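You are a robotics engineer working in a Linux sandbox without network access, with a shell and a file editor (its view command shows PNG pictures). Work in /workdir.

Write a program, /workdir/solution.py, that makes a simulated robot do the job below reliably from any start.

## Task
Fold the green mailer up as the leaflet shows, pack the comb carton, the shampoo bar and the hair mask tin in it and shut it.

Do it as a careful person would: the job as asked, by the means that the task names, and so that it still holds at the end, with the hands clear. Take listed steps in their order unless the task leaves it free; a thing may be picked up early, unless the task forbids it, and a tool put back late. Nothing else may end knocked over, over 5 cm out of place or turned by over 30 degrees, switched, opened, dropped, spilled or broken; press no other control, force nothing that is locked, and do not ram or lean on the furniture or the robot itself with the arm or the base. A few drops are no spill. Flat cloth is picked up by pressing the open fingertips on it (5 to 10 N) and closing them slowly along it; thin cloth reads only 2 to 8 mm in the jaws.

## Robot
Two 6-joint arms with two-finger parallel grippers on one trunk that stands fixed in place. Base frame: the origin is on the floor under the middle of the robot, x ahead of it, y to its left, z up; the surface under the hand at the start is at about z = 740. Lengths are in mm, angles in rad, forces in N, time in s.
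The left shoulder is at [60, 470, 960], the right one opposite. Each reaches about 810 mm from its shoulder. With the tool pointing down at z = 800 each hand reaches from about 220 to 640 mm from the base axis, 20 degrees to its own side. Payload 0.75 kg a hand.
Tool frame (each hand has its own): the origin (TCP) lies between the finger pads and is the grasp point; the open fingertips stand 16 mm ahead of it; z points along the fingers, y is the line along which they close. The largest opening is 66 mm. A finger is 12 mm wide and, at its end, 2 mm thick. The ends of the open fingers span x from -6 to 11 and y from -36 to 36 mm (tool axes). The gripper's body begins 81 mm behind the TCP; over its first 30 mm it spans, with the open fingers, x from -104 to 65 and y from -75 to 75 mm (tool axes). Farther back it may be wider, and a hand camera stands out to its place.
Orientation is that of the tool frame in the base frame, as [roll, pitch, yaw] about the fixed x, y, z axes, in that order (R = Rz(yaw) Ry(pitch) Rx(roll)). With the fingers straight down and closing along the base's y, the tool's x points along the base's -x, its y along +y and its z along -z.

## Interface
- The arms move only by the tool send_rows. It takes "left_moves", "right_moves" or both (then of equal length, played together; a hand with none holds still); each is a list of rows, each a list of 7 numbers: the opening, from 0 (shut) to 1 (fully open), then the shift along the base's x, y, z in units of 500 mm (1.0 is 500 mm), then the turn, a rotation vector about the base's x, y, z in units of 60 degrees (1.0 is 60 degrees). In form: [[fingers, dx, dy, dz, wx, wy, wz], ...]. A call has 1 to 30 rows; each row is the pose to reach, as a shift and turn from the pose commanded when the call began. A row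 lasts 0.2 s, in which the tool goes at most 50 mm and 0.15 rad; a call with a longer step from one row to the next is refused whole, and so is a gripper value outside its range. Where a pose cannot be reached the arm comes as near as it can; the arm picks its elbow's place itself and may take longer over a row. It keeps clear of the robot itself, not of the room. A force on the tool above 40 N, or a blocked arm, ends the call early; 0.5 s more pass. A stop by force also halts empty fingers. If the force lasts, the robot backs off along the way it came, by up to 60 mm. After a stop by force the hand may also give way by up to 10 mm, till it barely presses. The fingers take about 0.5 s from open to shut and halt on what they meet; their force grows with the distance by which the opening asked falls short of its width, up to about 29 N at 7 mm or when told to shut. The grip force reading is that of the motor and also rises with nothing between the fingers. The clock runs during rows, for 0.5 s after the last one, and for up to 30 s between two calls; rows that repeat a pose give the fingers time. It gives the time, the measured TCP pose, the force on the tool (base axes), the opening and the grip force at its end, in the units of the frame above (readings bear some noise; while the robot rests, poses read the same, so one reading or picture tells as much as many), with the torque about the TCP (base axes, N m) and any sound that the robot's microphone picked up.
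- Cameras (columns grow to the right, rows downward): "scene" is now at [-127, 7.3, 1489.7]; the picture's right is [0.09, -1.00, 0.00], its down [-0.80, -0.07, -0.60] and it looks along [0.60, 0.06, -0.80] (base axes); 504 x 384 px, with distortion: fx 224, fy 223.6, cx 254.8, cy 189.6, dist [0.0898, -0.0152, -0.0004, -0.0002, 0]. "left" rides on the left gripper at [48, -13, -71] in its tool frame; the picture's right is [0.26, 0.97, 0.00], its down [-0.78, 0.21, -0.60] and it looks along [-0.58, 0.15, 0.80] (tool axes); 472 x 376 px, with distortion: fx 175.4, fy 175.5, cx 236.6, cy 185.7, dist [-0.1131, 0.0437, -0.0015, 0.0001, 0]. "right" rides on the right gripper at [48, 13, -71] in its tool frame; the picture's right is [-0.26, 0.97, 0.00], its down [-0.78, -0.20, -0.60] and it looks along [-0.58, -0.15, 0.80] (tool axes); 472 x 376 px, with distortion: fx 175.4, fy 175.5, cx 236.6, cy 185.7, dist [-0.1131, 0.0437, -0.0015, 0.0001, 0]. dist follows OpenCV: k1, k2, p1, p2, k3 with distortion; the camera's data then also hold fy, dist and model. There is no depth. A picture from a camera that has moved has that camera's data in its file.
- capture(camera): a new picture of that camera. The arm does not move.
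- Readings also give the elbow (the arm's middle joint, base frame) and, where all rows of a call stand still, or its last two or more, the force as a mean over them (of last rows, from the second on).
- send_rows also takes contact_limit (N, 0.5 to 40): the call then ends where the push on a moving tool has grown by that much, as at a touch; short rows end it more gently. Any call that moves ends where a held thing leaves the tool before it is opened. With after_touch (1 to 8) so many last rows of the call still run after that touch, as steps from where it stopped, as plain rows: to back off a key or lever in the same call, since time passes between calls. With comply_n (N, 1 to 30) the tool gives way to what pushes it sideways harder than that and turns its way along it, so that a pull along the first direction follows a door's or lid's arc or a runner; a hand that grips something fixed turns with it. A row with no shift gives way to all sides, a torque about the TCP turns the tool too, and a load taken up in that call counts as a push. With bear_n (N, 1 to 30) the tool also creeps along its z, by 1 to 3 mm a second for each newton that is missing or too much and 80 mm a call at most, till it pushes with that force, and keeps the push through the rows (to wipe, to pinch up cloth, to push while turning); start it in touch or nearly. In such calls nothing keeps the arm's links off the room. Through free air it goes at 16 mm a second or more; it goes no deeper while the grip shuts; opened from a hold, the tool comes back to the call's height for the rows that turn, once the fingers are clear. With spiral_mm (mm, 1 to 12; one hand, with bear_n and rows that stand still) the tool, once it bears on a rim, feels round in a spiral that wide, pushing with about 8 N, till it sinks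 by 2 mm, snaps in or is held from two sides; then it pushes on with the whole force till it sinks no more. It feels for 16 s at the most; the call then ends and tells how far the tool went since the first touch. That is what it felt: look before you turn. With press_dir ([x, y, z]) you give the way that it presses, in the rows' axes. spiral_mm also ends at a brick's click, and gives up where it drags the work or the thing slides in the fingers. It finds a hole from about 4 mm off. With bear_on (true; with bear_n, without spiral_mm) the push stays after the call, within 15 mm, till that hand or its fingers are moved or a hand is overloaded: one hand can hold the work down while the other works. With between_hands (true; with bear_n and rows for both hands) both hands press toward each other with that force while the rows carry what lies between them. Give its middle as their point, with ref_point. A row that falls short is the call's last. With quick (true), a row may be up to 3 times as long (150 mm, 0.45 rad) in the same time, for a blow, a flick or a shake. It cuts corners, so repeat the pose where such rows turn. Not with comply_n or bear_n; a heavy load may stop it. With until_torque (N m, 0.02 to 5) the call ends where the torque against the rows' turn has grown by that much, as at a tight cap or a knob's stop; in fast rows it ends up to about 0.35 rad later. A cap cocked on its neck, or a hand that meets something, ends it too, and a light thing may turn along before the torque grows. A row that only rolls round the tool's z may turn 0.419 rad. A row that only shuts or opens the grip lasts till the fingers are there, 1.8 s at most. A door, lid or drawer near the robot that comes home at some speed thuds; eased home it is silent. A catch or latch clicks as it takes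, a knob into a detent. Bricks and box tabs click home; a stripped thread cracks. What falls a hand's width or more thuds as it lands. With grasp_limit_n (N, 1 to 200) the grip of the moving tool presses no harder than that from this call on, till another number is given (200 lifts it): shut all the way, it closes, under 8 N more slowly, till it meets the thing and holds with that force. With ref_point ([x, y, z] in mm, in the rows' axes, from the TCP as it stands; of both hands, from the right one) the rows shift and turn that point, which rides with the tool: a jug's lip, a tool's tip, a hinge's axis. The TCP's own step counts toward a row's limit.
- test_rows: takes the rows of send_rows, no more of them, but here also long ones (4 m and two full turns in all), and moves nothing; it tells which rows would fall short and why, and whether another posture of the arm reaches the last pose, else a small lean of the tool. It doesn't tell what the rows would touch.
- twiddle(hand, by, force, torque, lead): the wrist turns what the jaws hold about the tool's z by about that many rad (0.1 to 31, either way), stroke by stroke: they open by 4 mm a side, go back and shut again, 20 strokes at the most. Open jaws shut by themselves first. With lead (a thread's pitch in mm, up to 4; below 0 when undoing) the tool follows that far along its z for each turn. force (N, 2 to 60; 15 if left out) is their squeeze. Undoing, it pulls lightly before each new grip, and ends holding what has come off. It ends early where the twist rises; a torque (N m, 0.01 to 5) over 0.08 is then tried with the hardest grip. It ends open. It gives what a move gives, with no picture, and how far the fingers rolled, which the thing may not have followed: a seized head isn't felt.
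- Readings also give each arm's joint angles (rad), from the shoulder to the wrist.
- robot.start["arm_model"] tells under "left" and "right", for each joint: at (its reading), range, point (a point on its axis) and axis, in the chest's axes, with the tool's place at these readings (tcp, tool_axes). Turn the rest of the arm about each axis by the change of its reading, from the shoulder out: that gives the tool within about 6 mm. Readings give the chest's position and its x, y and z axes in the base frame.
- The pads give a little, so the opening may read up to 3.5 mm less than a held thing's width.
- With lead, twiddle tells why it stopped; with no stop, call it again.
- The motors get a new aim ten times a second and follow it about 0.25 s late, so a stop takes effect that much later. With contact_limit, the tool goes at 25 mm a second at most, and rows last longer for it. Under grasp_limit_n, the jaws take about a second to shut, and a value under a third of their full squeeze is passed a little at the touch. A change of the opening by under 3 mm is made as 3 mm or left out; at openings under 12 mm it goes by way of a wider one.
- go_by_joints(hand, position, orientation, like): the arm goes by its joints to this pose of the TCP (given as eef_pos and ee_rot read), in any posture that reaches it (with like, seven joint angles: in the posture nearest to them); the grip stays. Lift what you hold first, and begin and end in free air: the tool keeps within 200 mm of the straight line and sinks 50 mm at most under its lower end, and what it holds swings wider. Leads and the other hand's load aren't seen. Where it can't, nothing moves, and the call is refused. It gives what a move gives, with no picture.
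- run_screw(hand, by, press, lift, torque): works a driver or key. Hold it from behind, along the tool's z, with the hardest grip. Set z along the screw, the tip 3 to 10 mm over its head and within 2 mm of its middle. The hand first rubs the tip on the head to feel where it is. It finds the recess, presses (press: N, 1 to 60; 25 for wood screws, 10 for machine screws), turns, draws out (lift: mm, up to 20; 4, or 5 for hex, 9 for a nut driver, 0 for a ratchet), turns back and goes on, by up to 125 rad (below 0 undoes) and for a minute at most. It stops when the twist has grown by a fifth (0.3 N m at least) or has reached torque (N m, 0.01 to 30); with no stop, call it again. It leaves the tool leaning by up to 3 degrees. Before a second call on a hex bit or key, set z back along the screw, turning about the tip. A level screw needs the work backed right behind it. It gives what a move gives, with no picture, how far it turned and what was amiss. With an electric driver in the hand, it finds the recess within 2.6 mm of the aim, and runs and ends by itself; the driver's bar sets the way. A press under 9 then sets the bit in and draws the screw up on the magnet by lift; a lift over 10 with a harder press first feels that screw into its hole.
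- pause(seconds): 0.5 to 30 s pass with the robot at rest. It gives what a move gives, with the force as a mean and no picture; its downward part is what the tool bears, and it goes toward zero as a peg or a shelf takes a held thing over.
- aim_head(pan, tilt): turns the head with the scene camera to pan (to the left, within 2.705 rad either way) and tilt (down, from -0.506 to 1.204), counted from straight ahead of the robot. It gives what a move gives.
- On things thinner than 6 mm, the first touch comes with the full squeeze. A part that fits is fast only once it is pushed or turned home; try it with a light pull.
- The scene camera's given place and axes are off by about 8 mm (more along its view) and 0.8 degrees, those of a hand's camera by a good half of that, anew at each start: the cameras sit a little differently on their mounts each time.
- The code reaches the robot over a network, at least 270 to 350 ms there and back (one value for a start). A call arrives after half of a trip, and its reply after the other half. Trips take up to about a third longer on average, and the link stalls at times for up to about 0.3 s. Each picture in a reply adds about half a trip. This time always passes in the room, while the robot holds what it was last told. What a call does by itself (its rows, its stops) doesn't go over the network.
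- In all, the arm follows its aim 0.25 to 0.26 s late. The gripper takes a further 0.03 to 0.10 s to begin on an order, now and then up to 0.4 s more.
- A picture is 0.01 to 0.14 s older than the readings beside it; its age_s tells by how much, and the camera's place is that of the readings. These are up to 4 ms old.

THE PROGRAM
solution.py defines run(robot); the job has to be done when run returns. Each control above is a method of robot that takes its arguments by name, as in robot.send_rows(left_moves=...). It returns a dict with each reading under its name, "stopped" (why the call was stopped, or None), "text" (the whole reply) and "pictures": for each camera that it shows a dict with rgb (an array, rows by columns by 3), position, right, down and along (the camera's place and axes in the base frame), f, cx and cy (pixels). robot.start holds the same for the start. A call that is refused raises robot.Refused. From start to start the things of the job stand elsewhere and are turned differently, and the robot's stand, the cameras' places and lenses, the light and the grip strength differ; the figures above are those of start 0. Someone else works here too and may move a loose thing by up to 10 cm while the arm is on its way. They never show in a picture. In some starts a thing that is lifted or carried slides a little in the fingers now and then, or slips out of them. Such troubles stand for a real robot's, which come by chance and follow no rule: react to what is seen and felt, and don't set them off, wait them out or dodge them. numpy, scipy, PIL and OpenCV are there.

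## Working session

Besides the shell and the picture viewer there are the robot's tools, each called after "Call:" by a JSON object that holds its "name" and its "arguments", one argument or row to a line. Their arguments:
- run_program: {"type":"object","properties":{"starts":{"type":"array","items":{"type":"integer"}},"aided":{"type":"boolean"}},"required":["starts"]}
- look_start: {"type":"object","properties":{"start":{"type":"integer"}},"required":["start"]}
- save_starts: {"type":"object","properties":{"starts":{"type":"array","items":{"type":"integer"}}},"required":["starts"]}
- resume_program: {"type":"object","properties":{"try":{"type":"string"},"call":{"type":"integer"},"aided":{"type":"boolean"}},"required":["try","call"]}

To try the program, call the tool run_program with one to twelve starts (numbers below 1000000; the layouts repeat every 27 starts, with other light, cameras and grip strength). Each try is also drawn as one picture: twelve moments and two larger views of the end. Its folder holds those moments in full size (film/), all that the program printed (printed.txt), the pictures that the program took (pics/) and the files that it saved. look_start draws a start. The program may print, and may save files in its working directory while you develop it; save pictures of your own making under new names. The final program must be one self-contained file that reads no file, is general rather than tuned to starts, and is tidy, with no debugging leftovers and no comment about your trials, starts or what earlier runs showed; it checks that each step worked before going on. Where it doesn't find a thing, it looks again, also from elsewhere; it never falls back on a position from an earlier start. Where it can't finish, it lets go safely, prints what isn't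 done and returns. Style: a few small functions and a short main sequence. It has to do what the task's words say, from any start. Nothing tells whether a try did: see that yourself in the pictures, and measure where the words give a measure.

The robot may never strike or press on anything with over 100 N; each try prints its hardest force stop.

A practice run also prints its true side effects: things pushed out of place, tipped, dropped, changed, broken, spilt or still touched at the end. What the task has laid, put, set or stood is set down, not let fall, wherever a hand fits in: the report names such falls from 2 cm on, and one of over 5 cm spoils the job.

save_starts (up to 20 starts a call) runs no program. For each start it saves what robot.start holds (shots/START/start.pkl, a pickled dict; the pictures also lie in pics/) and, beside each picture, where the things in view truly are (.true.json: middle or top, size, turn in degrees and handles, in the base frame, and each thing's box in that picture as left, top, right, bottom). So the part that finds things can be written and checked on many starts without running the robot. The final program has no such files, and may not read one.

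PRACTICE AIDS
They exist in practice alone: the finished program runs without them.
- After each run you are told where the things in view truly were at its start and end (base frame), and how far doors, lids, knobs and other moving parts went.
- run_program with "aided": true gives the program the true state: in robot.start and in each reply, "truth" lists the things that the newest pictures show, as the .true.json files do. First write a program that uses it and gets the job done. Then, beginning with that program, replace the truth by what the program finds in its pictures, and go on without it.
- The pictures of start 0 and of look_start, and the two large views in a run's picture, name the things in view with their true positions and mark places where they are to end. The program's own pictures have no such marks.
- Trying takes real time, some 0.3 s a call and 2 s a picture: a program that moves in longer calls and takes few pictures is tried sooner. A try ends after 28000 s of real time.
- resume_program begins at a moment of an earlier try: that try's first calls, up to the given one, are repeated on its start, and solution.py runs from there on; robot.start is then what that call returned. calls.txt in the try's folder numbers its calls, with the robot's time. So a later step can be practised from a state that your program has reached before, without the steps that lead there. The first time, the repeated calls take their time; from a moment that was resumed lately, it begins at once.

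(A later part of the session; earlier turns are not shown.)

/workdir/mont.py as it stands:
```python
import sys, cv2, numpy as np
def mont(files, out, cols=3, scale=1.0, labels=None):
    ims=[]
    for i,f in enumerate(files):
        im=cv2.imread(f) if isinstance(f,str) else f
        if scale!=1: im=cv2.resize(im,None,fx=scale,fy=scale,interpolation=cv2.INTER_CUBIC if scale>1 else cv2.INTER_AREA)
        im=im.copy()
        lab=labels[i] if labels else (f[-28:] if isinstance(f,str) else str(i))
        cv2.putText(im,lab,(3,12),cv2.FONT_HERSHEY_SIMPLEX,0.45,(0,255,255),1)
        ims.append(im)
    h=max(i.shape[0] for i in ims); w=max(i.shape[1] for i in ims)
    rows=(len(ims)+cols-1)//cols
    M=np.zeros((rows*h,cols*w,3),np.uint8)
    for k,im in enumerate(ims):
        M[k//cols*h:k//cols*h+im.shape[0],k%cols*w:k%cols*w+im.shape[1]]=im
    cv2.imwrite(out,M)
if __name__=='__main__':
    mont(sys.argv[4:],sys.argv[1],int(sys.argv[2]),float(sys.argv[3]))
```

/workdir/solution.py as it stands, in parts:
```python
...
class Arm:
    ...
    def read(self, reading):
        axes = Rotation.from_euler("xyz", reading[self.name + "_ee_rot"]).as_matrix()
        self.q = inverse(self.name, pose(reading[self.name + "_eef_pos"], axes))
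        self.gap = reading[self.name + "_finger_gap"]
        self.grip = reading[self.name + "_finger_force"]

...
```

```bash
cd /workdir && cat src/*.py > solution.py && python3 -m pyflakes solution.py 2>&1 | head; python3 -c "
import ast,re
s=open('solution.py').read(); t=ast.parse(s)
print(len(s.splitlines()),'lines; longest',max(map(len,s.splitlines())))
print('unused',[n.name for n in ast.walk(t) if isinstance(n,ast.FunctionDef) and len(re.findall(r'\b'+n.name+r'\b',s))<2])
print('bad words',re.findall(r'truth|open\(|pickle|import os|start \d+',s))
print('prints',s.count('print('))
"; sed -n '/^def over_lid/,/^def shut(job)/p' solution.py; cp solution.py final_v3.py; rm -rf src_v9; cp -r src src_v9
```

```text
python3.13: No module named pyflakes
1710 lines; longest 120
unused ['__getitem__']
bad words []
prints 2
def over_lid(job, panel, y, angles, pitch, way, opening, up):
    """The tool with one fingertip on the outside of the lid or the tuck; and its opening."""
    tip = apply(job.panel(panel, angles), [-20, y, -1.5]) + up * Z
    R = rot(X, pitch) @ axes(np.interp(angles["lid"], [0, 30], [42, 20]), 180, 0)
    return job.box @ tip_at(tip, R, finger(R, way, opening)), opening


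def astride_tuck(job, hand, lid, tuck, r, up):
    """One fingertip is on the tuck, r from its crease, and one on the lid."""
    pitch = np.interp(lid, [30, 45, 58, 66], [0, 17, 28, 33])
    opening = min(OPEN, (r * sin(tuck) + 3) / cos(lid - pitch))
    return over_lid(job, "tuck", 245 + r, {"lid": lid, "tuck": tuck}, pitch, -Y, opening, up)


def on_lid(job, hand, lid, pitch, opening, up):
    return over_lid(job, "lid", 207, {"lid": lid}, pitch, Y, opening, up)


def under_tuck(job, hand, lid, gap, out):
    """The shut tool, from the side, a gap off the tuck's inner face; and its opening."""
    tip = apply(job.panel("tuck", {"lid": lid}), [48, 287, CARD + gap])
    return job.box @ tip_at(tip, axes(78, 160, 160)) @ pose([0, 0, -out]), 0


def reopen_lid(job):
    """Bends a half shut lid back, by its tuck, till it stands upright by itself."""
    lid = job.angles["lid"]
    job.travel(RIGHT, *under_tuck(job, RIGHT, lid, 24, 70))
    job.trace(RIGHT, under_tuck, [(lid, 24, 70), (lid, 24, 0), (lid - 10, 8, 0)], 60, 2)
    job.trace(RIGHT, under_tuck, [(lid - 10, 8, 0), (-40, 8, 0), (8, 8, 0)], 70, 16)
    job.trace(RIGHT, under_tuck, [(8, 8, 0), (8, 20, 80)], 70, 1)
    job.park(RIGHT)
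    job.angles["lid"] = 2


def steer_tuck(job):
    """The right jaws bend the tuck till it meets the wings, and lead it down behind the front wall."""
    lid, tuck = job.angles.get("lid", 0), job.angles["tuck"]
    keys = [(max(lid, key[0]), *key[1:]) for key in (
        (0, tuck, 44, 26), (0, tuck, 44, 0), (5, 95, 45, 0), (15, 120, 47, 0), (30, 124, 47, 2), (45, 126, 47, 4),
        (57, 126, 46, 4), (65, 122, 40, 2))]
    job.travel(RIGHT, *astride_tuck(job, RIGHT, *keys[0]))
    job.trace(RIGHT, astride_tuck, keys[:2], 50)
    job.press(RIGHT, 5)
    job.trace(RIGHT, astride_tuck, keys[1:4], 30)
    job.rig.go({}, push={RIGHT: job.box[:3, :3] @ [0, 3, -4]})
    job.trace(RIGHT, astride_tuck, keys[3:], 30)
    job.press(RIGHT, 5, 0)
    job.trace(RIGHT, on_lid, [(66, 33, 46, 0), (68, 10, OPEN, 0)], 40)


def hold_down(job, x):
    """The left fingers, on edge, press on the left wall's top. Tells whether they have stayed on it."""
    arm, on_wall = job.rig[LEFT], lambda z: job.box @ tip_at([x, -33, z], axes(65, 0, 0))
    job.hover(LEFT, lambda: on_wall(112), 0, {"tuck": 6, "lid": 6})
    job.rig.go({LEFT: on_wall(81)}, speed=40)
    job.press(LEFT, 20, 6)
    job.rig.run()
    if apply(true_tool(LEFT, arm.q, arm.errors), TIP)[2] > TABLE + 67:
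        return True
    job.back_off(LEFT, 60)
    return False


def while_held_down(job, work):
    require(any(hold_down(job, x) for x in (-80, -77, -74)), "the mailer could not be held down")
    work(job)
    job.press(LEFT, 0, 3)
    job.rig.go({LEFT: raised(job.rig[LEFT].goal, 15)}, speed=20, rest=2)
    job.back_off(LEFT, 70)


def press_lid(job):
    """Presses the lid home from where the right hand is. Tells whether it has stayed shut."""
    job.trace(RIGHT, on_lid, [(68, 10, OPEN, 0), (90, 10, OPEN, 0)], 30, 8)
    job.press(RIGHT, 12, 8)
    job.press(RIGHT, 0)
    job.trace(RIGHT, on_lid, [(90, 10, OPEN, 0), (90, 10, OPEN, 60)], 40, 1)
    job.park(RIGHT)
    job.angles.update({"lid": 91, "tuck": 89})
    beside = lambda: job.box @ tip_at([-230, -40, 122], axes(85, 0, 0))
    job.hover(LEFT, beside, OPEN, {"lid": 8}, {"lid": 50, "tuck": 60}, {"lid": 12, "tuck": 60})
    return job.angles["lid"] > 87.5


def shut_lid(job):
    """Steers the tuck in unless it is in already, and presses the lid. Tells whether that has stayed shut."""
    lid = job.angles.get("lid", 0)
    if 15 < lid < 65:
        while_held_down(job, reopen_lid)
    if lid < 65:
        while_held_down(job, steer_tuck)
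    else:
        job.travel(RIGHT, *on_lid(job, RIGHT, 68, 10, OPEN, 20))
    return press_lid(job)


def shut(job):
```

Call:
{"name": "run_program", "arguments": {
  "starts": [319,320,321,322,323,324,325,326,327],
  "aided": false
}}

```text
start 319: the program ran to its end; ended at 928 s after 299 calls; force stops 0; side effects: none; picture: runs/127_start319/film.png
truly, at the start (base frame, mm): green mailer middle [311.0, -141.0, 741.0], turned -66.0 degrees; comb carton middle [583.0, 125.0, 748.0], turned 166.0 degrees; green mailer inside top [315.0, -139.0, 743.0], turned -66.0 degrees; shampoo bar middle [318.0, 187.0, 750.0], turned -94.0 degrees; hair mask tin middle [464.0, 178.0, 749.0], turned 67.0 degrees; green mailer back wall middle [398.0, -103.0, 741.0], turned to -0.0 degrees (shut 90.0, open 0.0); green mailer left lid wing middle [440.0, 34.0, 741.0], turned to 0.0 degrees (shut 90.0, open 0.0); green mailer left back ear middle [350.0, 3.0, 741.0], turned to 0.0 degrees (shut 90.0, open 0.0); green mailer left outer wall middle [260.0, -23.0, 741.0], turned to -0.0 degrees (shut 90.0, open 0.0); green mailer front wall middle [225.0, -179.0, 741.0], turned to 0.0 degrees (shut 90.0, open 0.0); green mailer left wall top middle [244.0, 13.0, 741.0], turned to 0.0 degrees (shut 90.0, open 0.0); green mailer lid middle [483.0, -66.0, 741.0], turned to -0.0 degrees (shut 90.0, open 0.0); green mailer right back ear middle [443.0, -210.0, 741.0], turned to 0.0 degrees (shut 90.0, open 0.0); green mailer right outer wall middle [363.0, -259.0, 741.0], turned to -0.0 degrees (shut 90.0, open 0.0); green mailer left front ear middle [179.0, -72.0, 741.0], turned to -0.0 degrees (shut 90.0, open 0.0); green mailer left inner wall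 middle [229.0, 48.0, 741.0], turned to 0.0 degrees (shut 90.0, open 0.0)
truly, at the end (base frame, mm): green mailer right wall top middle [406.0, -108.0, 813.0], turned to 89.9 degrees (shut 90.0, open 0.0); green mailer right outer wall middle [406.0, -112.0, 777.0], turned to 89.6 degrees (shut 90.0, open 0.0); green mailer right inner wall middle [406.0, -105.0, 778.0], turned to 89.5 degrees (shut 90.0, open 0.0); green mailer left wall top middle [403.0, 72.0, 812.0], turned to 94.8 degrees (shut 90.0, open 0.0); green mailer left outer wall middle [402.0, 75.0, 777.0], turned to 89.7 degrees (shut 90.0, open 0.0); green mailer left inner wall middle [403.0, 69.0, 777.0], turned to 85.5 degrees (shut 90.0, open 0.0); green mailer lid middle [405.0, -18.0, 810.0], turned to 91.2 degrees (shut 90.0, open 0.0); green mailer front wall middle [345.0, -20.0, 777.0], turned to 89.3 degrees (shut 90.0, open 0.0)
truly, parts that move: green mailer back wall turns from 90 (shut) to 0 (open) degrees: -0 at the start, -0.6 to 92.3 on the way, 91.1 at the end; green mailer left lid wing turns from 90 (shut) to 0 (open) degrees: 0 at the start, 0 to 172 on the way, 98.6 at the end; green mailer left back ear turns from 90 (shut) to 0 (open) degrees: 0 at the start, 0 to 108.2 on the way, 89.5 at the end; green mailer left outer wall turns from 90 (shut) to 0 (open) degrees: -0 at the start, -0 to 90.3 on the way, 89.7 at the end; green mailer front wall turns from 90 (shut) to 0 (open) degrees: 0 at the start, 0 to 160 on the way, 89.3 at the end; green mailer left wall top turns from 90 (shut) to 0 (open) degrees: 0 at the start, 0 to 98.2 on the way, 94.8 at the end; green mailer lid turns from 90 (shut) to 0 (open) degrees: -0 at the start, -3.1 to 91.2 on the way, 91.2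 at the end; green mailer right back ear turns from 90 (shut) to 0 (open) degrees: 0 at the start, 0 to 162 on the way, 89.5 at the end
The mailer is folded, packed and shut.

start 320: the program ran to its end; ended at 1072 s after 345 calls; force stops 0; side effects: none; picture: runs/127_start320/film.png
truly, at the start (base frame, mm): green mailer middle [327.0, -110.0, 741.0], turned -129.0 degrees; comb carton middle [572.0, 154.0, 748.0], turned -85.0 degrees; green mailer inside top [330.0, -113.0, 743.0], turned -129.0 degrees; shampoo bar middle [420.0, 163.0, 750.0], turned 152.0 degrees; hair mask tin middle [317.0, 179.0, 749.0], turned -165.0 degrees; green mailer left front ear middle [328.0, 39.0, 741.0], turned to -0.0 degrees (shut 90.0, open 0.0); green mailer left inner wall middle [457.0, 49.0, 741.0], turned to 0.0 degrees (shut 90.0, open 0.0); green mailer left wall top middle [433.0, 20.0, 741.0], turned to 0.0 degrees (shut 90.0, open 0.0); green mailer left outer wall middle [408.0, -10.0, 741.0], turned to -0.0 degrees (shut 90.0, open 0.0); green mailer front wall middle [254.0, -51.0, 741.0], turned to 0.0 degrees (shut 90.0, open 0.0); green mailer right front ear middle [181.0, -142.0, 741.0], turned to -0.0 degrees (shut 90.0, open 0.0); green mailer right outer wall middle [245.0, -210.0, 741.0], turned to -0.0 degrees (shut 90.0, open 0.0); green mailer left back ear middle [472.0, -79.0, 741.0], turned to 0.0 degrees (shut 90.0, open 0.0); green mailer back wall middle [400.0, -170.0, 741.0], turned to -0.0 degrees (shut 90.0, open 0.0); green mailer right wall top middle [220.0, -240.0, 741.0], turned to 0.0 degrees (shut 90.0, open 0.0); green mailer right back ear middle [325.0, -259.0, 741.0], turned to 0.0 degrees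 (shut 90.0, open 0.0)
truly, at the end (base frame, mm): green mailer right wall top middle [411.0, -111.0, 812.0], turned to 91.1 degrees (shut 90.0, open 0.0); green mailer right outer wall middle [411.0, -114.0, 777.0], turned to 89.6 degrees (shut 90.0, open 0.0); green mailer right inner wall middle [411.0, -107.0, 777.0], turned to 88.4 degrees (shut 90.0, open 0.0); green mailer left wall top middle [412.0, 70.0, 813.0], turned to 89.7 degrees (shut 90.0, open 0.0); green mailer left outer wall middle [412.0, 73.0, 777.0], turned to 89.6 degrees (shut 90.0, open 0.0); green mailer left inner wall middle [412.0, 66.0, 778.0], turned to 89.8 degrees (shut 90.0, open 0.0); green mailer lid middle [412.0, -21.0, 810.0], turned to 91.2 degrees (shut 90.0, open 0.0); green mailer front wall middle [352.0, -20.0, 777.0], turned to 89.3 degrees (shut 90.0, open 0.0)
truly, parts that move: green mailer left front ear turns from 90 (shut) to 0 (open) degrees: -0 at the start, -72.7 to 126.3 on the way, 89.5 at the end; green mailer left inner wall turns from 90 (shut) to 0 (open) degrees: 0 at the start, 0 to 109.6 on the way, 89.8 at the end; green mailer left wall top turns from 90 (shut) to 0 (open) degrees: 0 at the start, 0 to 97.9 on the way, 89.7 at the end; green mailer left outer wall turns from 90 (shut) to 0 (open) degrees: -0 at the start, -0 to 90.4 on the way, 89.6 at the end; green mailer front wall turns from 90 (shut) to 0 (open) degrees: 0 at the start, 0 to 159.9 on the way, 89.3 at the end; green mailer right front ear turns from 90 (shut) to 0 (open) degrees: -0 at the start, -72.7 to 124.8 on the way, 89.5 at the end; green mailer right outer wall turns from 90 (shut) to 0 (open) degrees: -0 at the start, -0.1 to 90.3 on the way, 89.6 at the end; green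 mailer left back ear turns from 90 (shut) to 0 (open) degrees: 0 at the start, 0 to 107.3 on the way, 89.5 at the end
The mailer is folded, packed and shut.

start 321: the program ran to its end; ended at 957 s after 309 calls; force stops 0; side effects: none; picture: runs/127_start321/film.png
truly, at the start (base frame, mm): green mailer middle [289.0, -205.0, 741.0], turned -113.0 degrees; comb carton middle [524.0, -18.0, 748.0], turned -133.0 degrees; green mailer inside top [292.0, -206.0, 743.0], turned -113.0 degrees; shampoo bar middle [303.0, 149.0, 750.0], turned -119.0 degrees; hair mask tin middle [417.0, 211.0, 749.0], turned 123.0 degrees; green mailer left outer wall middle [338.0, -86.0, 741.0], turned to -0.0 degrees (shut 90.0, open 0.0); green mailer back wall middle [376.0, -241.0, 741.0], turned to -0.0 degrees (shut 90.0, open 0.0); green mailer left back ear middle [419.0, -133.0, 741.0], turned to 0.0 degrees (shut 90.0, open 0.0); green mailer front wall middle [202.0, -169.0, 741.0], turned to 0.0 degrees (shut 90.0, open 0.0); green mailer left wall top middle [353.0, -50.0, 741.0], turned to 0.0 degrees (shut 90.0, open 0.0); green mailer left front ear middle [247.0, -62.0, 741.0], turned to -0.0 degrees (shut 90.0, open 0.0); green mailer left inner wall middle [368.0, -14.0, 741.0], turned to 0.0 degrees (shut 90.0, open 0.0); green mailer right outer wall middle [239.0, -324.0, 741.0], turned to -0.0 degrees (shut 90.0, open 0.0); green mailer lid middle [462.0, -277.0, 741.0], turned to -0.0 degrees (shut 90.0, open 0.0); green mailer left lid wing middle [503.0, -176.0, 741.0], turned to 0.0 degrees (shut 90.0, open 0.0); green mailer right back ear middle [330.0, -348.0, 741.0], turned to 0.0 degrees (shut 90.0, open 0.0)
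truly, at the end (base frame, mm): green mailer right wall top middle [414.0, -106.0, 812.0], turned to 93.0 degrees (shut 90.0, open 0.0); green mailer right outer wall middle [415.0, -109.0, 777.0], turned to 89.6 degrees (shut 90.0, open 0.0); green mailer left wall top middle [407.0, 75.0, 812.0], turned to 93.9 degrees (shut 90.0, open 0.0); green mailer right inner wall middle [414.0, -102.0, 777.0], turned to 86.5 degrees (shut 90.0, open 0.0); green mailer left outer wall middle [407.0, 78.0, 777.0], turned to 89.6 degrees (shut 90.0, open 0.0); green mailer left inner wall middle [408.0, 71.0, 777.0], turned to 85.5 degrees (shut 90.0, open 0.0); green mailer lid middle [411.0, -16.0, 810.0], turned to 91.2 degrees (shut 90.0, open 0.0); green mailer front wall middle [352.0, -18.0, 777.0], turned to 89.3 degrees (shut 90.0, open 0.0)
truly, parts that move: green mailer left outer wall turns from 90 (shut) to 0 (open) degrees: -0 at the start, -0 to 90.3 on the way, 89.6 at the end; green mailer back wall turns from 90 (shut) to 0 (open) degrees: -0 at the start, -0.5 to 92.4 on the way, 91.1 at the end; green mailer left back ear turns from 90 (shut) to 0 (open) degrees: 0 at the start, 0 to 105.9 on the way, 89.5 at the end; green mailer front wall turns from 90 (shut) to 0 (open) degrees: 0 at the start, 0 to 153.5 on the way, 89.3 at the end; green mailer left wall top turns from 90 (shut) to 0 (open) degrees: 0 at the start, 0 to 98 on the way, 93.9 at the end; green mailer left front ear turns from 90 (shut) to 0 (open) degrees: -0 at the start, -50.6 to 122.7 on the way, 89.5 at the end; green mailer left inner wall turns from 90 (shut) to 0 (open) degrees: 0 at the start, 0 to 106.6 on the way, 85.5 at the end; green mailer right outer wall turns from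 90 (shut) to 0 (open) degrees: -0 at the start, -0.1 to 90.3 on the way, 89.6 at the end
The mailer is folded, packed and shut.

start 322: the program ran to its end; ended at 952 s after 319 calls; force stops 0; side effects: none; picture: runs/127_start322/film.png
truly, at the start (base frame, mm): green mailer middle [377.0, -151.0, 741.0], turned -114.0 degrees; comb carton middle [520.0, 200.0, 748.0], turned 15.0 degrees; green mailer inside top [381.0, -152.0, 743.0], turned -114.0 degrees; shampoo bar middle [487.0, 109.0, 750.0], turned 158.0 degrees; hair mask tin middle [364.0, 149.0, 749.0], turned 63.0 degrees; green mailer front wall middle [291.0, -113.0, 741.0], turned to 0.0 degrees (shut 90.0, open 0.0); green mailer left front ear middle [339.0, -7.0, 741.0], turned to -0.0 degrees (shut 90.0, open 0.0); green mailer left inner wall middle [460.0, 38.0, 741.0], turned to 0.0 degrees (shut 90.0, open 0.0); green mailer left outer wall middle [429.0, -32.0, 741.0], turned to -0.0 degrees (shut 90.0, open 0.0); green mailer left wall top middle [445.0, 3.0, 741.0], turned to 0.0 degrees (shut 90.0, open 0.0); green mailer back wall middle [464.0, -189.0, 741.0], turned to -0.0 degrees (shut 90.0, open 0.0); green mailer right front ear middle [245.0, -220.0, 741.0], turned to -0.0 degrees (shut 90.0, open 0.0); green mailer right outer wall middle [325.0, -269.0, 741.0], turned to -0.0 degrees (shut 90.0, open 0.0); green mailer left back ear middle [509.0, -81.0, 741.0], turned to 0.0 degrees (shut 90.0, open 0.0); green mailer right wall top middle [310.0, -304.0, 741.0], turned to 0.0 degrees (shut 90.0, open 0.0); green mailer right back ear middle [416.0, -295.0, 741.0], turned to 0.0 degrees (shut 90.0, open 0.0)
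truly, at the end (base frame, mm): green mailer right wall top middle [422.0, -97.0, 812.0], turned to 91.6 degrees (shut 90.0, open 0.0); green mailer right outer wall middle [422.0, -100.0, 777.0], turned to 89.6 degrees (shut 90.0, open 0.0); green mailer left wall top middle [416.0, 83.0, 812.0], turned to 94.8 degrees (shut 90.0, open 0.0); green mailer right inner wall middle [422.0, -93.0, 777.0], turned to 87.8 degrees (shut 90.0, open 0.0); green mailer left outer wall middle [416.0, 86.0, 777.0], turned to 89.7 degrees (shut 90.0, open 0.0); green mailer left inner wall middle [416.0, 80.0, 777.0], turned to 85.3 degrees (shut 90.0, open 0.0); green mailer lid middle [419.0, -7.0, 810.0], turned to 91.2 degrees (shut 90.0, open 0.0); green mailer front wall middle [359.0, -9.0, 777.0], turned to 89.3 degrees (shut 90.0, open 0.0)
truly, parts that move: green mailer front wall turns from 90 (shut) to 0 (open) degrees: 0 at the start, 0 to 157.8 on the way, 89.3 at the end; green mailer left front ear turns from 90 (shut) to 0 (open) degrees: -0 at the start, -65.2 to 122.5 on the way, 89.5 at the end; green mailer left inner wall turns from 90 (shut) to 0 (open) degrees: 0 at the start, 0 to 109.4 on the way, 85.3 at the end; green mailer left outer wall turns from 90 (shut) to 0 (open) degrees: -0 at the start, -0 to 90.4 on the way, 89.7 at the end; green mailer left wall top turns from 90 (shut) to 0 (open) degrees: 0 at the start, 0 to 98.2 on the way, 94.8 at the end; green mailer back wall turns from 90 (shut) to 0 (open) degrees: -0 at the start, -0.5 to 92.3 on the way, 91.1 at the end; green mailer right front ear turns from 90 (shut) to 0 (open) degrees: -0 at the start, -65.2 to 123.8 on the way, 89.5 at the end; green mailer right outer wall turns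 from 90 (shut) to 0 (open) degrees: -0 at the start, -0.1 to 90.4 on the way, 89.6 at the end
The mailer is folded, packed and shut.

start 323: the program ran to its end; ended at 945 s after 307 calls; force stops 0; side effects: none; picture: runs/127_start323/film.png
truly, at the start (base frame, mm): green mailer middle [363.0, -148.0, 741.0], turned -111.0 degrees; comb carton middle [565.0, 137.0, 748.0], turned 129.0 degrees; green mailer inside top [367.0, -150.0, 743.0], turned -111.0 degrees; shampoo bar middle [353.0, 166.0, 750.0], turned -88.0 degrees; hair mask tin middle [454.0, 182.0, 749.0], turned 131.0 degrees; green mailer front wall middle [275.0, -114.0, 741.0], turned to 0.0 degrees (shut 90.0, open 0.0); green mailer left front ear middle [319.0, -6.0, 741.0], turned to -0.0 degrees (shut 90.0, open 0.0); green mailer left outer wall middle [410.0, -28.0, 741.0], turned to -0.0 degrees (shut 90.0, open 0.0); green mailer left wall top middle [424.0, 8.0, 741.0], turned to 0.0 degrees (shut 90.0, open 0.0); green mailer back wall middle [451.0, -183.0, 741.0], turned to -0.0 degrees (shut 90.0, open 0.0); green mailer left back ear middle [492.0, -74.0, 741.0], turned to 0.0 degrees (shut 90.0, open 0.0); green mailer right front ear middle [234.0, -223.0, 741.0], turned to -0.0 degrees (shut 90.0, open 0.0); green mailer right outer wall middle [316.0, -268.0, 741.0], turned to -0.0 degrees (shut 90.0, open 0.0); green mailer left inner wall middle [438.0, 44.0, 741.0], turned to 0.0 degrees (shut 90.0, open 0.0); green mailer right back ear middle [407.0, -291.0, 741.0], turned to 0.0 degrees (shut 90.0, open 0.0); green mailer right wall top middle [302.0, -305.0, 741.0], turned to 0.0 degrees (shut 90.0, open 0.0)
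truly, at the end (base frame, mm): green mailer right wall top middle [407.0, -107.0, 813.0], turned to 89.3 degrees (shut 90.0, open 0.0); green mailer right outer wall middle [407.0, -110.0, 777.0], turned to 89.6 degrees (shut 90.0, open 0.0); green mailer left wall top middle [401.0, 74.0, 812.0], turned to 94.8 degrees (shut 90.0, open 0.0); green mailer right inner wall middle [407.0, -103.0, 778.0], turned to 90.2 degrees (shut 90.0, open 0.0); green mailer left outer wall middle [400.0, 77.0, 777.0], turned to 89.7 degrees (shut 90.0, open 0.0); green mailer left inner wall middle [401.0, 70.0, 777.0], turned to 85.2 degrees (shut 90.0, open 0.0); green mailer lid middle [404.0, -17.0, 810.0], turned to 91.2 degrees (shut 90.0, open 0.0); green mailer front wall middle [344.0, -19.0, 777.0], turned to 89.3 degrees (shut 90.0, open 0.0)
truly, parts that move: green mailer front wall turns from 90 (shut) to 0 (open) degrees: 0 at the start, 0 to 159.5 on the way, 89.3 at the end; green mailer left front ear turns from 90 (shut) to 0 (open) degrees: -0 at the start, -71.6 to 121.9 on the way, 89.5 at the end; green mailer left outer wall turns from 90 (shut) to 0 (open) degrees: -0 at the start, -0 to 90.3 on the way, 89.7 at the end; green mailer left wall top turns from 90 (shut) to 0 (open) degrees: 0 at the start, 0 to 97.6 on the way, 94.8 at the end; green mailer back wall turns from 90 (shut) to 0 (open) degrees: -0 at the start, -0.6 to 92.3 on the way, 91.1 at the end; green mailer left back ear turns from 90 (shut) to 0 (open) degrees: 0 at the start, 0 to 108.6 on the way, 89.5 at the end; green mailer right front ear turns from 90 (shut) to 0 (open) degrees: -0 at the start, -71.6 to 124.8 on the way, 89.5 at the end; green mailer right outer wall turns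 from 90 (shut) to 0 (open) degrees: -0 at the start, -0.1 to 90.3 on the way, 89.6 at the end
The mailer is folded, packed and shut.

start 324: the program ran to its end; ended at 963 s after 305 calls; force stops 0; side effects: none; picture: runs/127_start324/film.png
truly, at the start (base frame, mm): green mailer middle [324.0, -135.0, 741.0], turned -124.0 degrees; comb carton middle [554.0, 147.0, 748.0], turned 94.0 degrees; green mailer inside top [327.0, -138.0, 743.0], turned -124.0 degrees; shampoo bar middle [281.0, 210.0, 750.0], turned -85.0 degrees; hair mask tin middle [388.0, 188.0, 749.0], turned 57.0 degrees; green mailer front wall middle [246.0, -82.0, 741.0], turned to 0.0 degrees (shut 90.0, open 0.0); green mailer left outer wall middle [397.0, -29.0, 741.0], turned to -0.0 degrees (shut 90.0, open 0.0); green mailer left front ear middle [313.0, 13.0, 741.0], turned to -0.0 degrees (shut 90.0, open 0.0); green mailer back wall middle [402.0, -189.0, 741.0], turned to -0.0 degrees (shut 90.0, open 0.0); green mailer left wall top middle [419.0, 3.0, 741.0], turned to 0.0 degrees (shut 90.0, open 0.0); green mailer left back ear middle [466.0, -92.0, 741.0], turned to 0.0 degrees (shut 90.0, open 0.0); green mailer right outer wall middle [251.0, -242.0, 741.0], turned to -0.0 degrees (shut 90.0, open 0.0); green mailer left inner wall middle [440.0, 35.0, 741.0], turned to 0.0 degrees (shut 90.0, open 0.0); green mailer right front ear middle [181.0, -179.0, 741.0], turned to -0.0 degrees (shut 90.0, open 0.0); green mailer right back ear middle [335.0, -284.0, 741.0], turned to 0.0 degrees (shut 90.0, open 0.0); green mailer right wall top middle [229.0, -274.0, 741.0], turned to 0.0 degrees (shut 90.0, open 0.0)
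truly, at the end (base frame, mm): green mailer right wall top middle [412.0, -109.0, 813.0], turned to 90.1 degrees (shut 90.0, open 0.0); green mailer right outer wall middle [412.0, -113.0, 777.0], turned to 89.6 degrees (shut 90.0, open 0.0); green mailer right inner wall middle [412.0, -106.0, 778.0], turned to 89.3 degrees (shut 90.0, open 0.0); green mailer left wall top middle [407.0, 71.0, 812.0], turned to 93.6 degrees (shut 90.0, open 0.0); green mailer left outer wall middle [407.0, 74.0, 777.0], turned to 89.6 degrees (shut 90.0, open 0.0); green mailer left inner wall middle [407.0, 67.0, 777.0], turned to 85.8 degrees (shut 90.0, open 0.0); green mailer lid middle [410.0, -19.0, 810.0], turned to 91.2 degrees (shut 90.0, open 0.0); green mailer front wall middle [350.0, -21.0, 777.0], turned to 89.3 degrees (shut 90.0, open 0.0)
truly, parts that move: green mailer front wall turns from 90 (shut) to 0 (open) degrees: 0 at the start, -0.1 to 157.2 on the way, 89.3 at the end; green mailer left outer wall turns from 90 (shut) to 0 (open) degrees: -0 at the start, -0 to 90.3 on the way, 89.6 at the end; green mailer left front ear turns from 90 (shut) to 0 (open) degrees: -0 at the start, -62.9 to 122.3 on the way, 89.5 at the end; green mailer back wall turns from 90 (shut) to 0 (open) degrees: -0 at the start, -0.5 to 92.3 on the way, 91.1 at the end; green mailer left wall top turns from 90 (shut) to 0 (open) degrees: 0 at the start, 0 to 98.2 on the way, 93.6 at the end; green mailer left back ear turns from 90 (shut) to 0 (open) degrees: 0 at the start, 0 to 104.2 on the way, 89.5 at the end; green mailer right outer wall turns from 90 (shut) to 0 (open) degrees: -0 at the start, -0 to 90.3 on the way, 89.6 at the end; green mailer left inner wall turns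 from 90 (shut) to 0 (open) degrees: 0 at the start, 0 to 107.8 on the way, 85.8 at the end
The mailer is folded, packed and shut.

start 325: the program ran to its end; ended at 954 s after 314 calls; force stops 0; side effects: none; picture: runs/127_start325/film.png
truly, at the start (base frame, mm): green mailer middle [344.0, -108.0, 741.0], turned -99.0 degrees; comb carton middle [554.0, 131.0, 748.0], turned 8.0 degrees; green mailer inside top [348.0, -108.0, 743.0], turned -99.0 degrees; shampoo bar middle [320.0, 216.0, 750.0], turned -120.0 degrees; hair mask tin middle [486.0, 237.0, 749.0], turned -101.0 degrees; green mailer back wall middle [437.0, -122.0, 741.0], turned to -0.0 degrees (shut 90.0, open 0.0); green mailer right back ear middle [418.0, -237.0, 741.0], turned to 0.0 degrees (shut 90.0, open 0.0); green mailer right outer wall middle [324.0, -235.0, 741.0], turned to -0.0 degrees (shut 90.0, open 0.0); green mailer lid middle [529.0, -136.0, 741.0], turned to -0.0 degrees (shut 90.0, open 0.0); green mailer left back ear middle [454.0, -7.0, 741.0], turned to 0.0 degrees (shut 90.0, open 0.0); green mailer front wall middle [251.0, -93.0, 741.0], turned to 0.0 degrees (shut 90.0, open 0.0); green mailer right wall top middle [318.0, -273.0, 741.0], turned to 0.0 degrees (shut 90.0, open 0.0); green mailer right lid wing middle [512.0, -244.0, 741.0], turned to 0.0 degrees (shut 90.0, open 0.0); green mailer left outer wall middle [364.0, 20.0, 741.0], turned to -0.0 degrees (shut 90.0, open 0.0); green mailer right front ear middle [234.0, -208.0, 741.0], turned to -0.0 degrees (shut 90.0, open 0.0); green mailer left lid wing middle [546.0, -29.0, 741.0], turned to 0.0 degrees (shut 90.0, open 0.0)
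truly, at the end (base frame, mm): green mailer right wall top middle [417.0, -107.0, 813.0], turned to 88.5 degrees (shut 90.0, open 0.0); green mailer right outer wall middle [418.0, -111.0, 777.0], turned to 89.6 degrees (shut 90.0, open 0.0); green mailer right inner wall middle [417.0, -103.0, 778.0], turned to 91.0 degrees (shut 90.0, open 0.0); green mailer left wall top middle [413.0, 73.0, 812.0], turned to 94.3 degrees (shut 90.0, open 0.0); green mailer left outer wall middle [413.0, 76.0, 777.0], turned to 89.6 degrees (shut 90.0, open 0.0); green mailer left inner wall middle [413.0, 69.0, 777.0], turned to 85.1 degrees (shut 90.0, open 0.0); green mailer lid middle [415.0, -17.0, 810.0], turned to 91.2 degrees (shut 90.0, open 0.0); green mailer front wall middle [356.0, -19.0, 777.0], turned to 89.3 degrees (shut 90.0, open 0.0)
truly, parts that move: green mailer back wall turns from 90 (shut) to 0 (open) degrees: -0 at the start, -0.7 to 92.4 on the way, 91.1 at the end; green mailer right back ear turns from 90 (shut) to 0 (open) degrees: 0 at the start, 0 to 163.4 on the way, 89.5 at the end; green mailer right outer wall turns from 90 (shut) to 0 (open) degrees: -0 at the start, -0 to 90.4 on the way, 89.6 at the end; green mailer lid turns from 90 (shut) to 0 (open) degrees: -0 at the start, -3.5 to 91.2 on the way, 91.2 at the end; green mailer left back ear turns from 90 (shut) to 0 (open) degrees: 0 at the start, 0 to 107.1 on the way, 89.5 at the end; green mailer front wall turns from 90 (shut) to 0 (open) degrees: 0 at the start, 0 to 157.8 on the way, 89.3 at the end; green mailer right wall top turns from 90 (shut) to 0 (open) degrees: 0 at the start, 0 to 90.2 on the way, 88.5 at the end; green mailer right lid wing turns from 90 (shut) to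 0 (open) degrees: 0 at the start, -1.3 to 172 on the way, 98.9 at the end
The mailer is folded, packed and shut.

start 326: the program ran to its end; ended at 983 s after 312 calls; force stops 0; side effects: none; picture: runs/127_start326/film.png
truly, at the start (base frame, mm): green mailer middle [317.0, -164.0, 741.0], turned -97.0 degrees; comb carton middle [531.0, 133.0, 748.0], turned -119.0 degrees; green mailer inside top [321.0, -165.0, 743.0], turned -97.0 degrees; shampoo bar middle [322.0, 144.0, 750.0], turned -71.0 degrees; hair mask tin middle [403.0, 164.0, 749.0], turned -87.0 degrees; green mailer back wall middle [411.0, -176.0, 741.0], turned to -0.0 degrees (shut 90.0, open 0.0); green mailer front wall middle [223.0, -153.0, 741.0], turned to 0.0 degrees (shut 90.0, open 0.0); green mailer left inner wall middle [341.0, 40.0, 741.0], turned to 0.0 degrees (shut 90.0, open 0.0); green mailer left wall top middle [336.0, 2.0, 741.0], turned to 0.0 degrees (shut 90.0, open 0.0); green mailer left outer wall middle [332.0, -36.0, 741.0], turned to -0.0 degrees (shut 90.0, open 0.0); green mailer right outer wall middle [302.0, -292.0, 741.0], turned to -0.0 degrees (shut 90.0, open 0.0); green mailer left back ear middle [423.0, -60.0, 741.0], turned to 0.0 degrees (shut 90.0, open 0.0); green mailer right back ear middle [396.0, -291.0, 741.0], turned to 0.0 degrees (shut 90.0, open 0.0); green mailer left front ear middle [238.0, -38.0, 741.0], turned to -0.0 degrees (shut 90.0, open 0.0); green mailer right front ear middle [211.0, -269.0, 741.0], turned to -0.0 degrees (shut 90.0, open 0.0); green mailer right wall top middle [297.0, -331.0, 741.0], turned to 0.0 degrees (shut 90.0, open 0.0)
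truly, at the end (base frame, mm): green mailer right wall top middle [416.0, -107.0, 812.0], turned to 90.8 degrees (shut 90.0, open 0.0); green mailer right outer wall middle [416.0, -110.0, 777.0], turned to 89.6 degrees (shut 90.0, open 0.0); green mailer right inner wall middle [416.0, -103.0, 777.0], turned to 88.6 degrees (shut 90.0, open 0.0); green mailer left wall top middle [413.0, 73.0, 812.0], turned to 94.8 degrees (shut 90.0, open 0.0); green mailer left outer wall middle [412.0, 77.0, 777.0], turned to 89.7 degrees (shut 90.0, open 0.0); green mailer left inner wall middle [413.0, 70.0, 777.0], turned to 85.3 degrees (shut 90.0, open 0.0); green mailer lid middle [415.0, -17.0, 810.0], turned to 91.2 degrees (shut 90.0, open 0.0); green mailer front wall middle [355.0, -18.0, 777.0], turned to 89.3 degrees (shut 90.0, open 0.0)
truly, parts that move: green mailer back wall turns from 90 (shut) to 0 (open) degrees: -0 at the start, -0.4 to 92.4 on the way, 91.1 at the end; green mailer front wall turns from 90 (shut) to 0 (open) degrees: 0 at the start, 0 to 159.2 on the way, 89.3 at the end; green mailer left inner wall turns from 90 (shut) to 0 (open) degrees: 0 at the start, 0 to 107.6 on the way, 85.3 at the end; green mailer left wall top turns from 90 (shut) to 0 (open) degrees: 0 at the start, -0.1 to 98.1 on the way, 94.8 at the end; green mailer left outer wall turns from 90 (shut) to 0 (open) degrees: -0 at the start, -0 to 90.3 on the way, 89.7 at the end; green mailer right outer wall turns from 90 (shut) to 0 (open) degrees: -0 at the start, -0 to 90.4 on the way, 89.6 at the end; green mailer left back ear turns from 90 (shut) to 0 (open) degrees: 0 at the start, 0 to 105.1 on the way, 89.5 at the end; green mailer right back ear turns from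 90 (shut) to 0 (open) degrees: 0 at the start, 0 to 162.6 on the way, 89.5 at the end
The mailer is folded, packed and shut.

start 327: the program ran to its end; ended at 970 s after 320 calls; force stops 0; side effects: none; picture: runs/127_start327/film.png
truly, at the start (base frame, mm): green mailer middle [343.0, -100.0, 741.0], turned -106.0 degrees; comb carton middle [564.0, 165.0, 748.0], turned 141.0 degrees; green mailer inside top [347.0, -101.0, 743.0], turned -106.0 degrees; shampoo bar middle [304.0, 251.0, 750.0], turned -176.0 degrees; hair mask tin middle [441.0, 270.0, 749.0], turned -106.0 degrees; green mailer front wall middle [253.0, -73.0, 741.0], turned to 0.0 degrees (shut 90.0, open 0.0); green mailer back wall middle [434.0, -126.0, 741.0], turned to -0.0 degrees (shut 90.0, open 0.0); green mailer right outer wall middle [307.0, -223.0, 741.0], turned to -0.0 degrees (shut 90.0, open 0.0); green mailer right front ear middle [221.0, -185.0, 741.0], turned to -0.0 degrees (shut 90.0, open 0.0); green mailer right back ear middle [400.0, -237.0, 741.0], turned to 0.0 degrees (shut 90.0, open 0.0); green mailer left outer wall middle [379.0, 24.0, 741.0], turned to -0.0 degrees (shut 90.0, open 0.0); green mailer right wall top middle [296.0, -261.0, 741.0], turned to 0.0 degrees (shut 90.0, open 0.0); green mailer left front ear middle [286.0, 38.0, 741.0], turned to -0.0 degrees (shut 90.0, open 0.0); green mailer left back ear middle [465.0, -14.0, 741.0], turned to 0.0 degrees (shut 90.0, open 0.0); green mailer left wall top middle [390.0, 62.0, 741.0], turned to 0.0 degrees (shut 90.0, open 0.0); green mailer right inner wall middle [285.0, -298.0, 741.0], turned to 0.0 degrees (shut 90.0, open 0.0)
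truly, at the end (base frame, mm): green mailer right wall top middle [414.0, -109.0, 812.0], turned to 91.6 degrees (shut 90.0, open 0.0); green mailer right outer wall middle [414.0, -112.0, 777.0], turned to 89.6 degrees (shut 90.0, open 0.0); green mailer right inner wall middle [414.0, -105.0, 777.0], turned to 87.8 degrees (shut 90.0, open 0.0); green mailer left wall top middle [410.0, 71.0, 812.0], turned to 94.8 degrees (shut 90.0, open 0.0); green mailer left outer wall middle [410.0, 75.0, 777.0], turned to 89.7 degrees (shut 90.0, open 0.0); green mailer left inner wall middle [410.0, 68.0, 777.0], turned to 85.3 degrees (shut 90.0, open 0.0); green mailer lid middle [412.0, -19.0, 810.0], turned to 91.2 degrees (shut 90.0, open 0.0); green mailer front wall middle [353.0, -20.0, 777.0], turned to 89.3 degrees (shut 90.0, open 0.0)
truly, parts that move: green mailer front wall turns from 90 (shut) to 0 (open) degrees: 0 at the start, 0 to 159.1 on the way, 89.3 at the end; green mailer back wall turns from 90 (shut) to 0 (open) degrees: -0 at the start, -0.4 to 92.3 on the way, 91.1 at the end; green mailer right outer wall turns from 90 (shut) to 0 (open) degrees: -0 at the start, -0.1 to 90.3 on the way, 89.6 at the end; green mailer right front ear turns from 90 (shut) to 0 (open) degrees: -0 at the start, -70.5 to 123.1 on the way, 89.5 at the end; green mailer right back ear turns from 90 (shut) to 0 (open) degrees: 0 at the start, 0 to 159.1 on the way, 89.5 at the end; green mailer left outer wall turns from 90 (shut) to 0 (open) degrees: -0 at the start, -0 to 90.3 on the way, 89.7 at the end; green mailer right wall top turns from 90 (shut) to 0 (open) degrees: 0 at the start, 0 to 97.9 on the way, 91.6 at the end; green mailer left front ear turns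 from 90 (shut) to 0 (open) degrees: -0 at the start, -70.5 to 122.1 on the way, 89.5 at the end
The mailer is folded, packed and shut.
```

```bash
cd /workdir; for d in runs/127_*; do echo $d $(cat $d/printed.txt | cut -c1-200); done
```

```text
runs/127_start319 The mailer is folded, packed and shut.
runs/127_start320 The mailer is folded, packed and shut.
runs/127_start321 The mailer is folded, packed and shut.
runs/127_start322 The mailer is folded, packed and shut.
runs/127_start323 The mailer is folded, packed and shut.
runs/127_start324 The mailer is folded, packed and shut.
runs/127_start325 The mailer is folded, packed and shut.
runs/127_start326 The mailer is folded, packed and shut.
runs/127_start327 The mailer is folded, packed and shut.
```

```bash
cd /workdir && cmp solution.py final_v3.py && echo same && wc -l solution.py && ls runs | tail -15 && ls runs/127_start319 runs/127_start319/film
```

```text
same
1710 solution.py
126_start313
126_start314
126_start315
126_start316
126_start317
126_start318
127_start319
127_start320
127_start321
127_start322
127_start323
127_start324
127_start325
127_start326
127_start327
runs/127_start319:
calls.txt
film
film.png
pics
printed.txt
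solution.py

runs/127_start319/film:
00_0s.png
01_46s.png
02_88s.png
03_101s.png
04_149s.png
05_217s.png
06_277s.png
07_396s.png
08_554s.png
09_691s.png
10_815s.png
11_928s.png
```

```bash
cd /workdir && python3 mont.py v/a.png 3 0.8 runs/127_start*/film/11_*.png; for d in runs/127_start*; do echo == $d; cat $d/printed.txt; done; ls runs/127_start320/pics | tail -30
```

```text
== runs/127_start319
The mailer is folded, packed and shut.
== runs/127_start320
The mailer is folded, packed and shut.
== runs/127_start321
The mailer is folded, packed and shut.
== runs/127_start322
The mailer is folded, packed and shut.
== runs/127_start323
The mailer is folded, packed and shut.
== runs/127_start324
The mailer is folded, packed and shut.
== runs/127_start325
The mailer is folded, packed and shut.
== runs/127_start326
The mailer is folded, packed and shut.
== runs/127_start327
The mailer is folded, packed and shut.
320_right.json
320_right.png
326_right.json
326_right.png
332_left.json
332_left.png
333_right.json
333_right.png
339_right.json
339_right.png
344_left.json
344_left.png
345_right.json
345_right.png
354_left.json
354_left.png
355_right.json
355_right.png
372_left.json
372_left.png
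373_right.json
373_right.png
384_left.json
384_left.png
385_right.json
385_right.png
393_left.json
393_left.png
394_right.json
394_right.png
```

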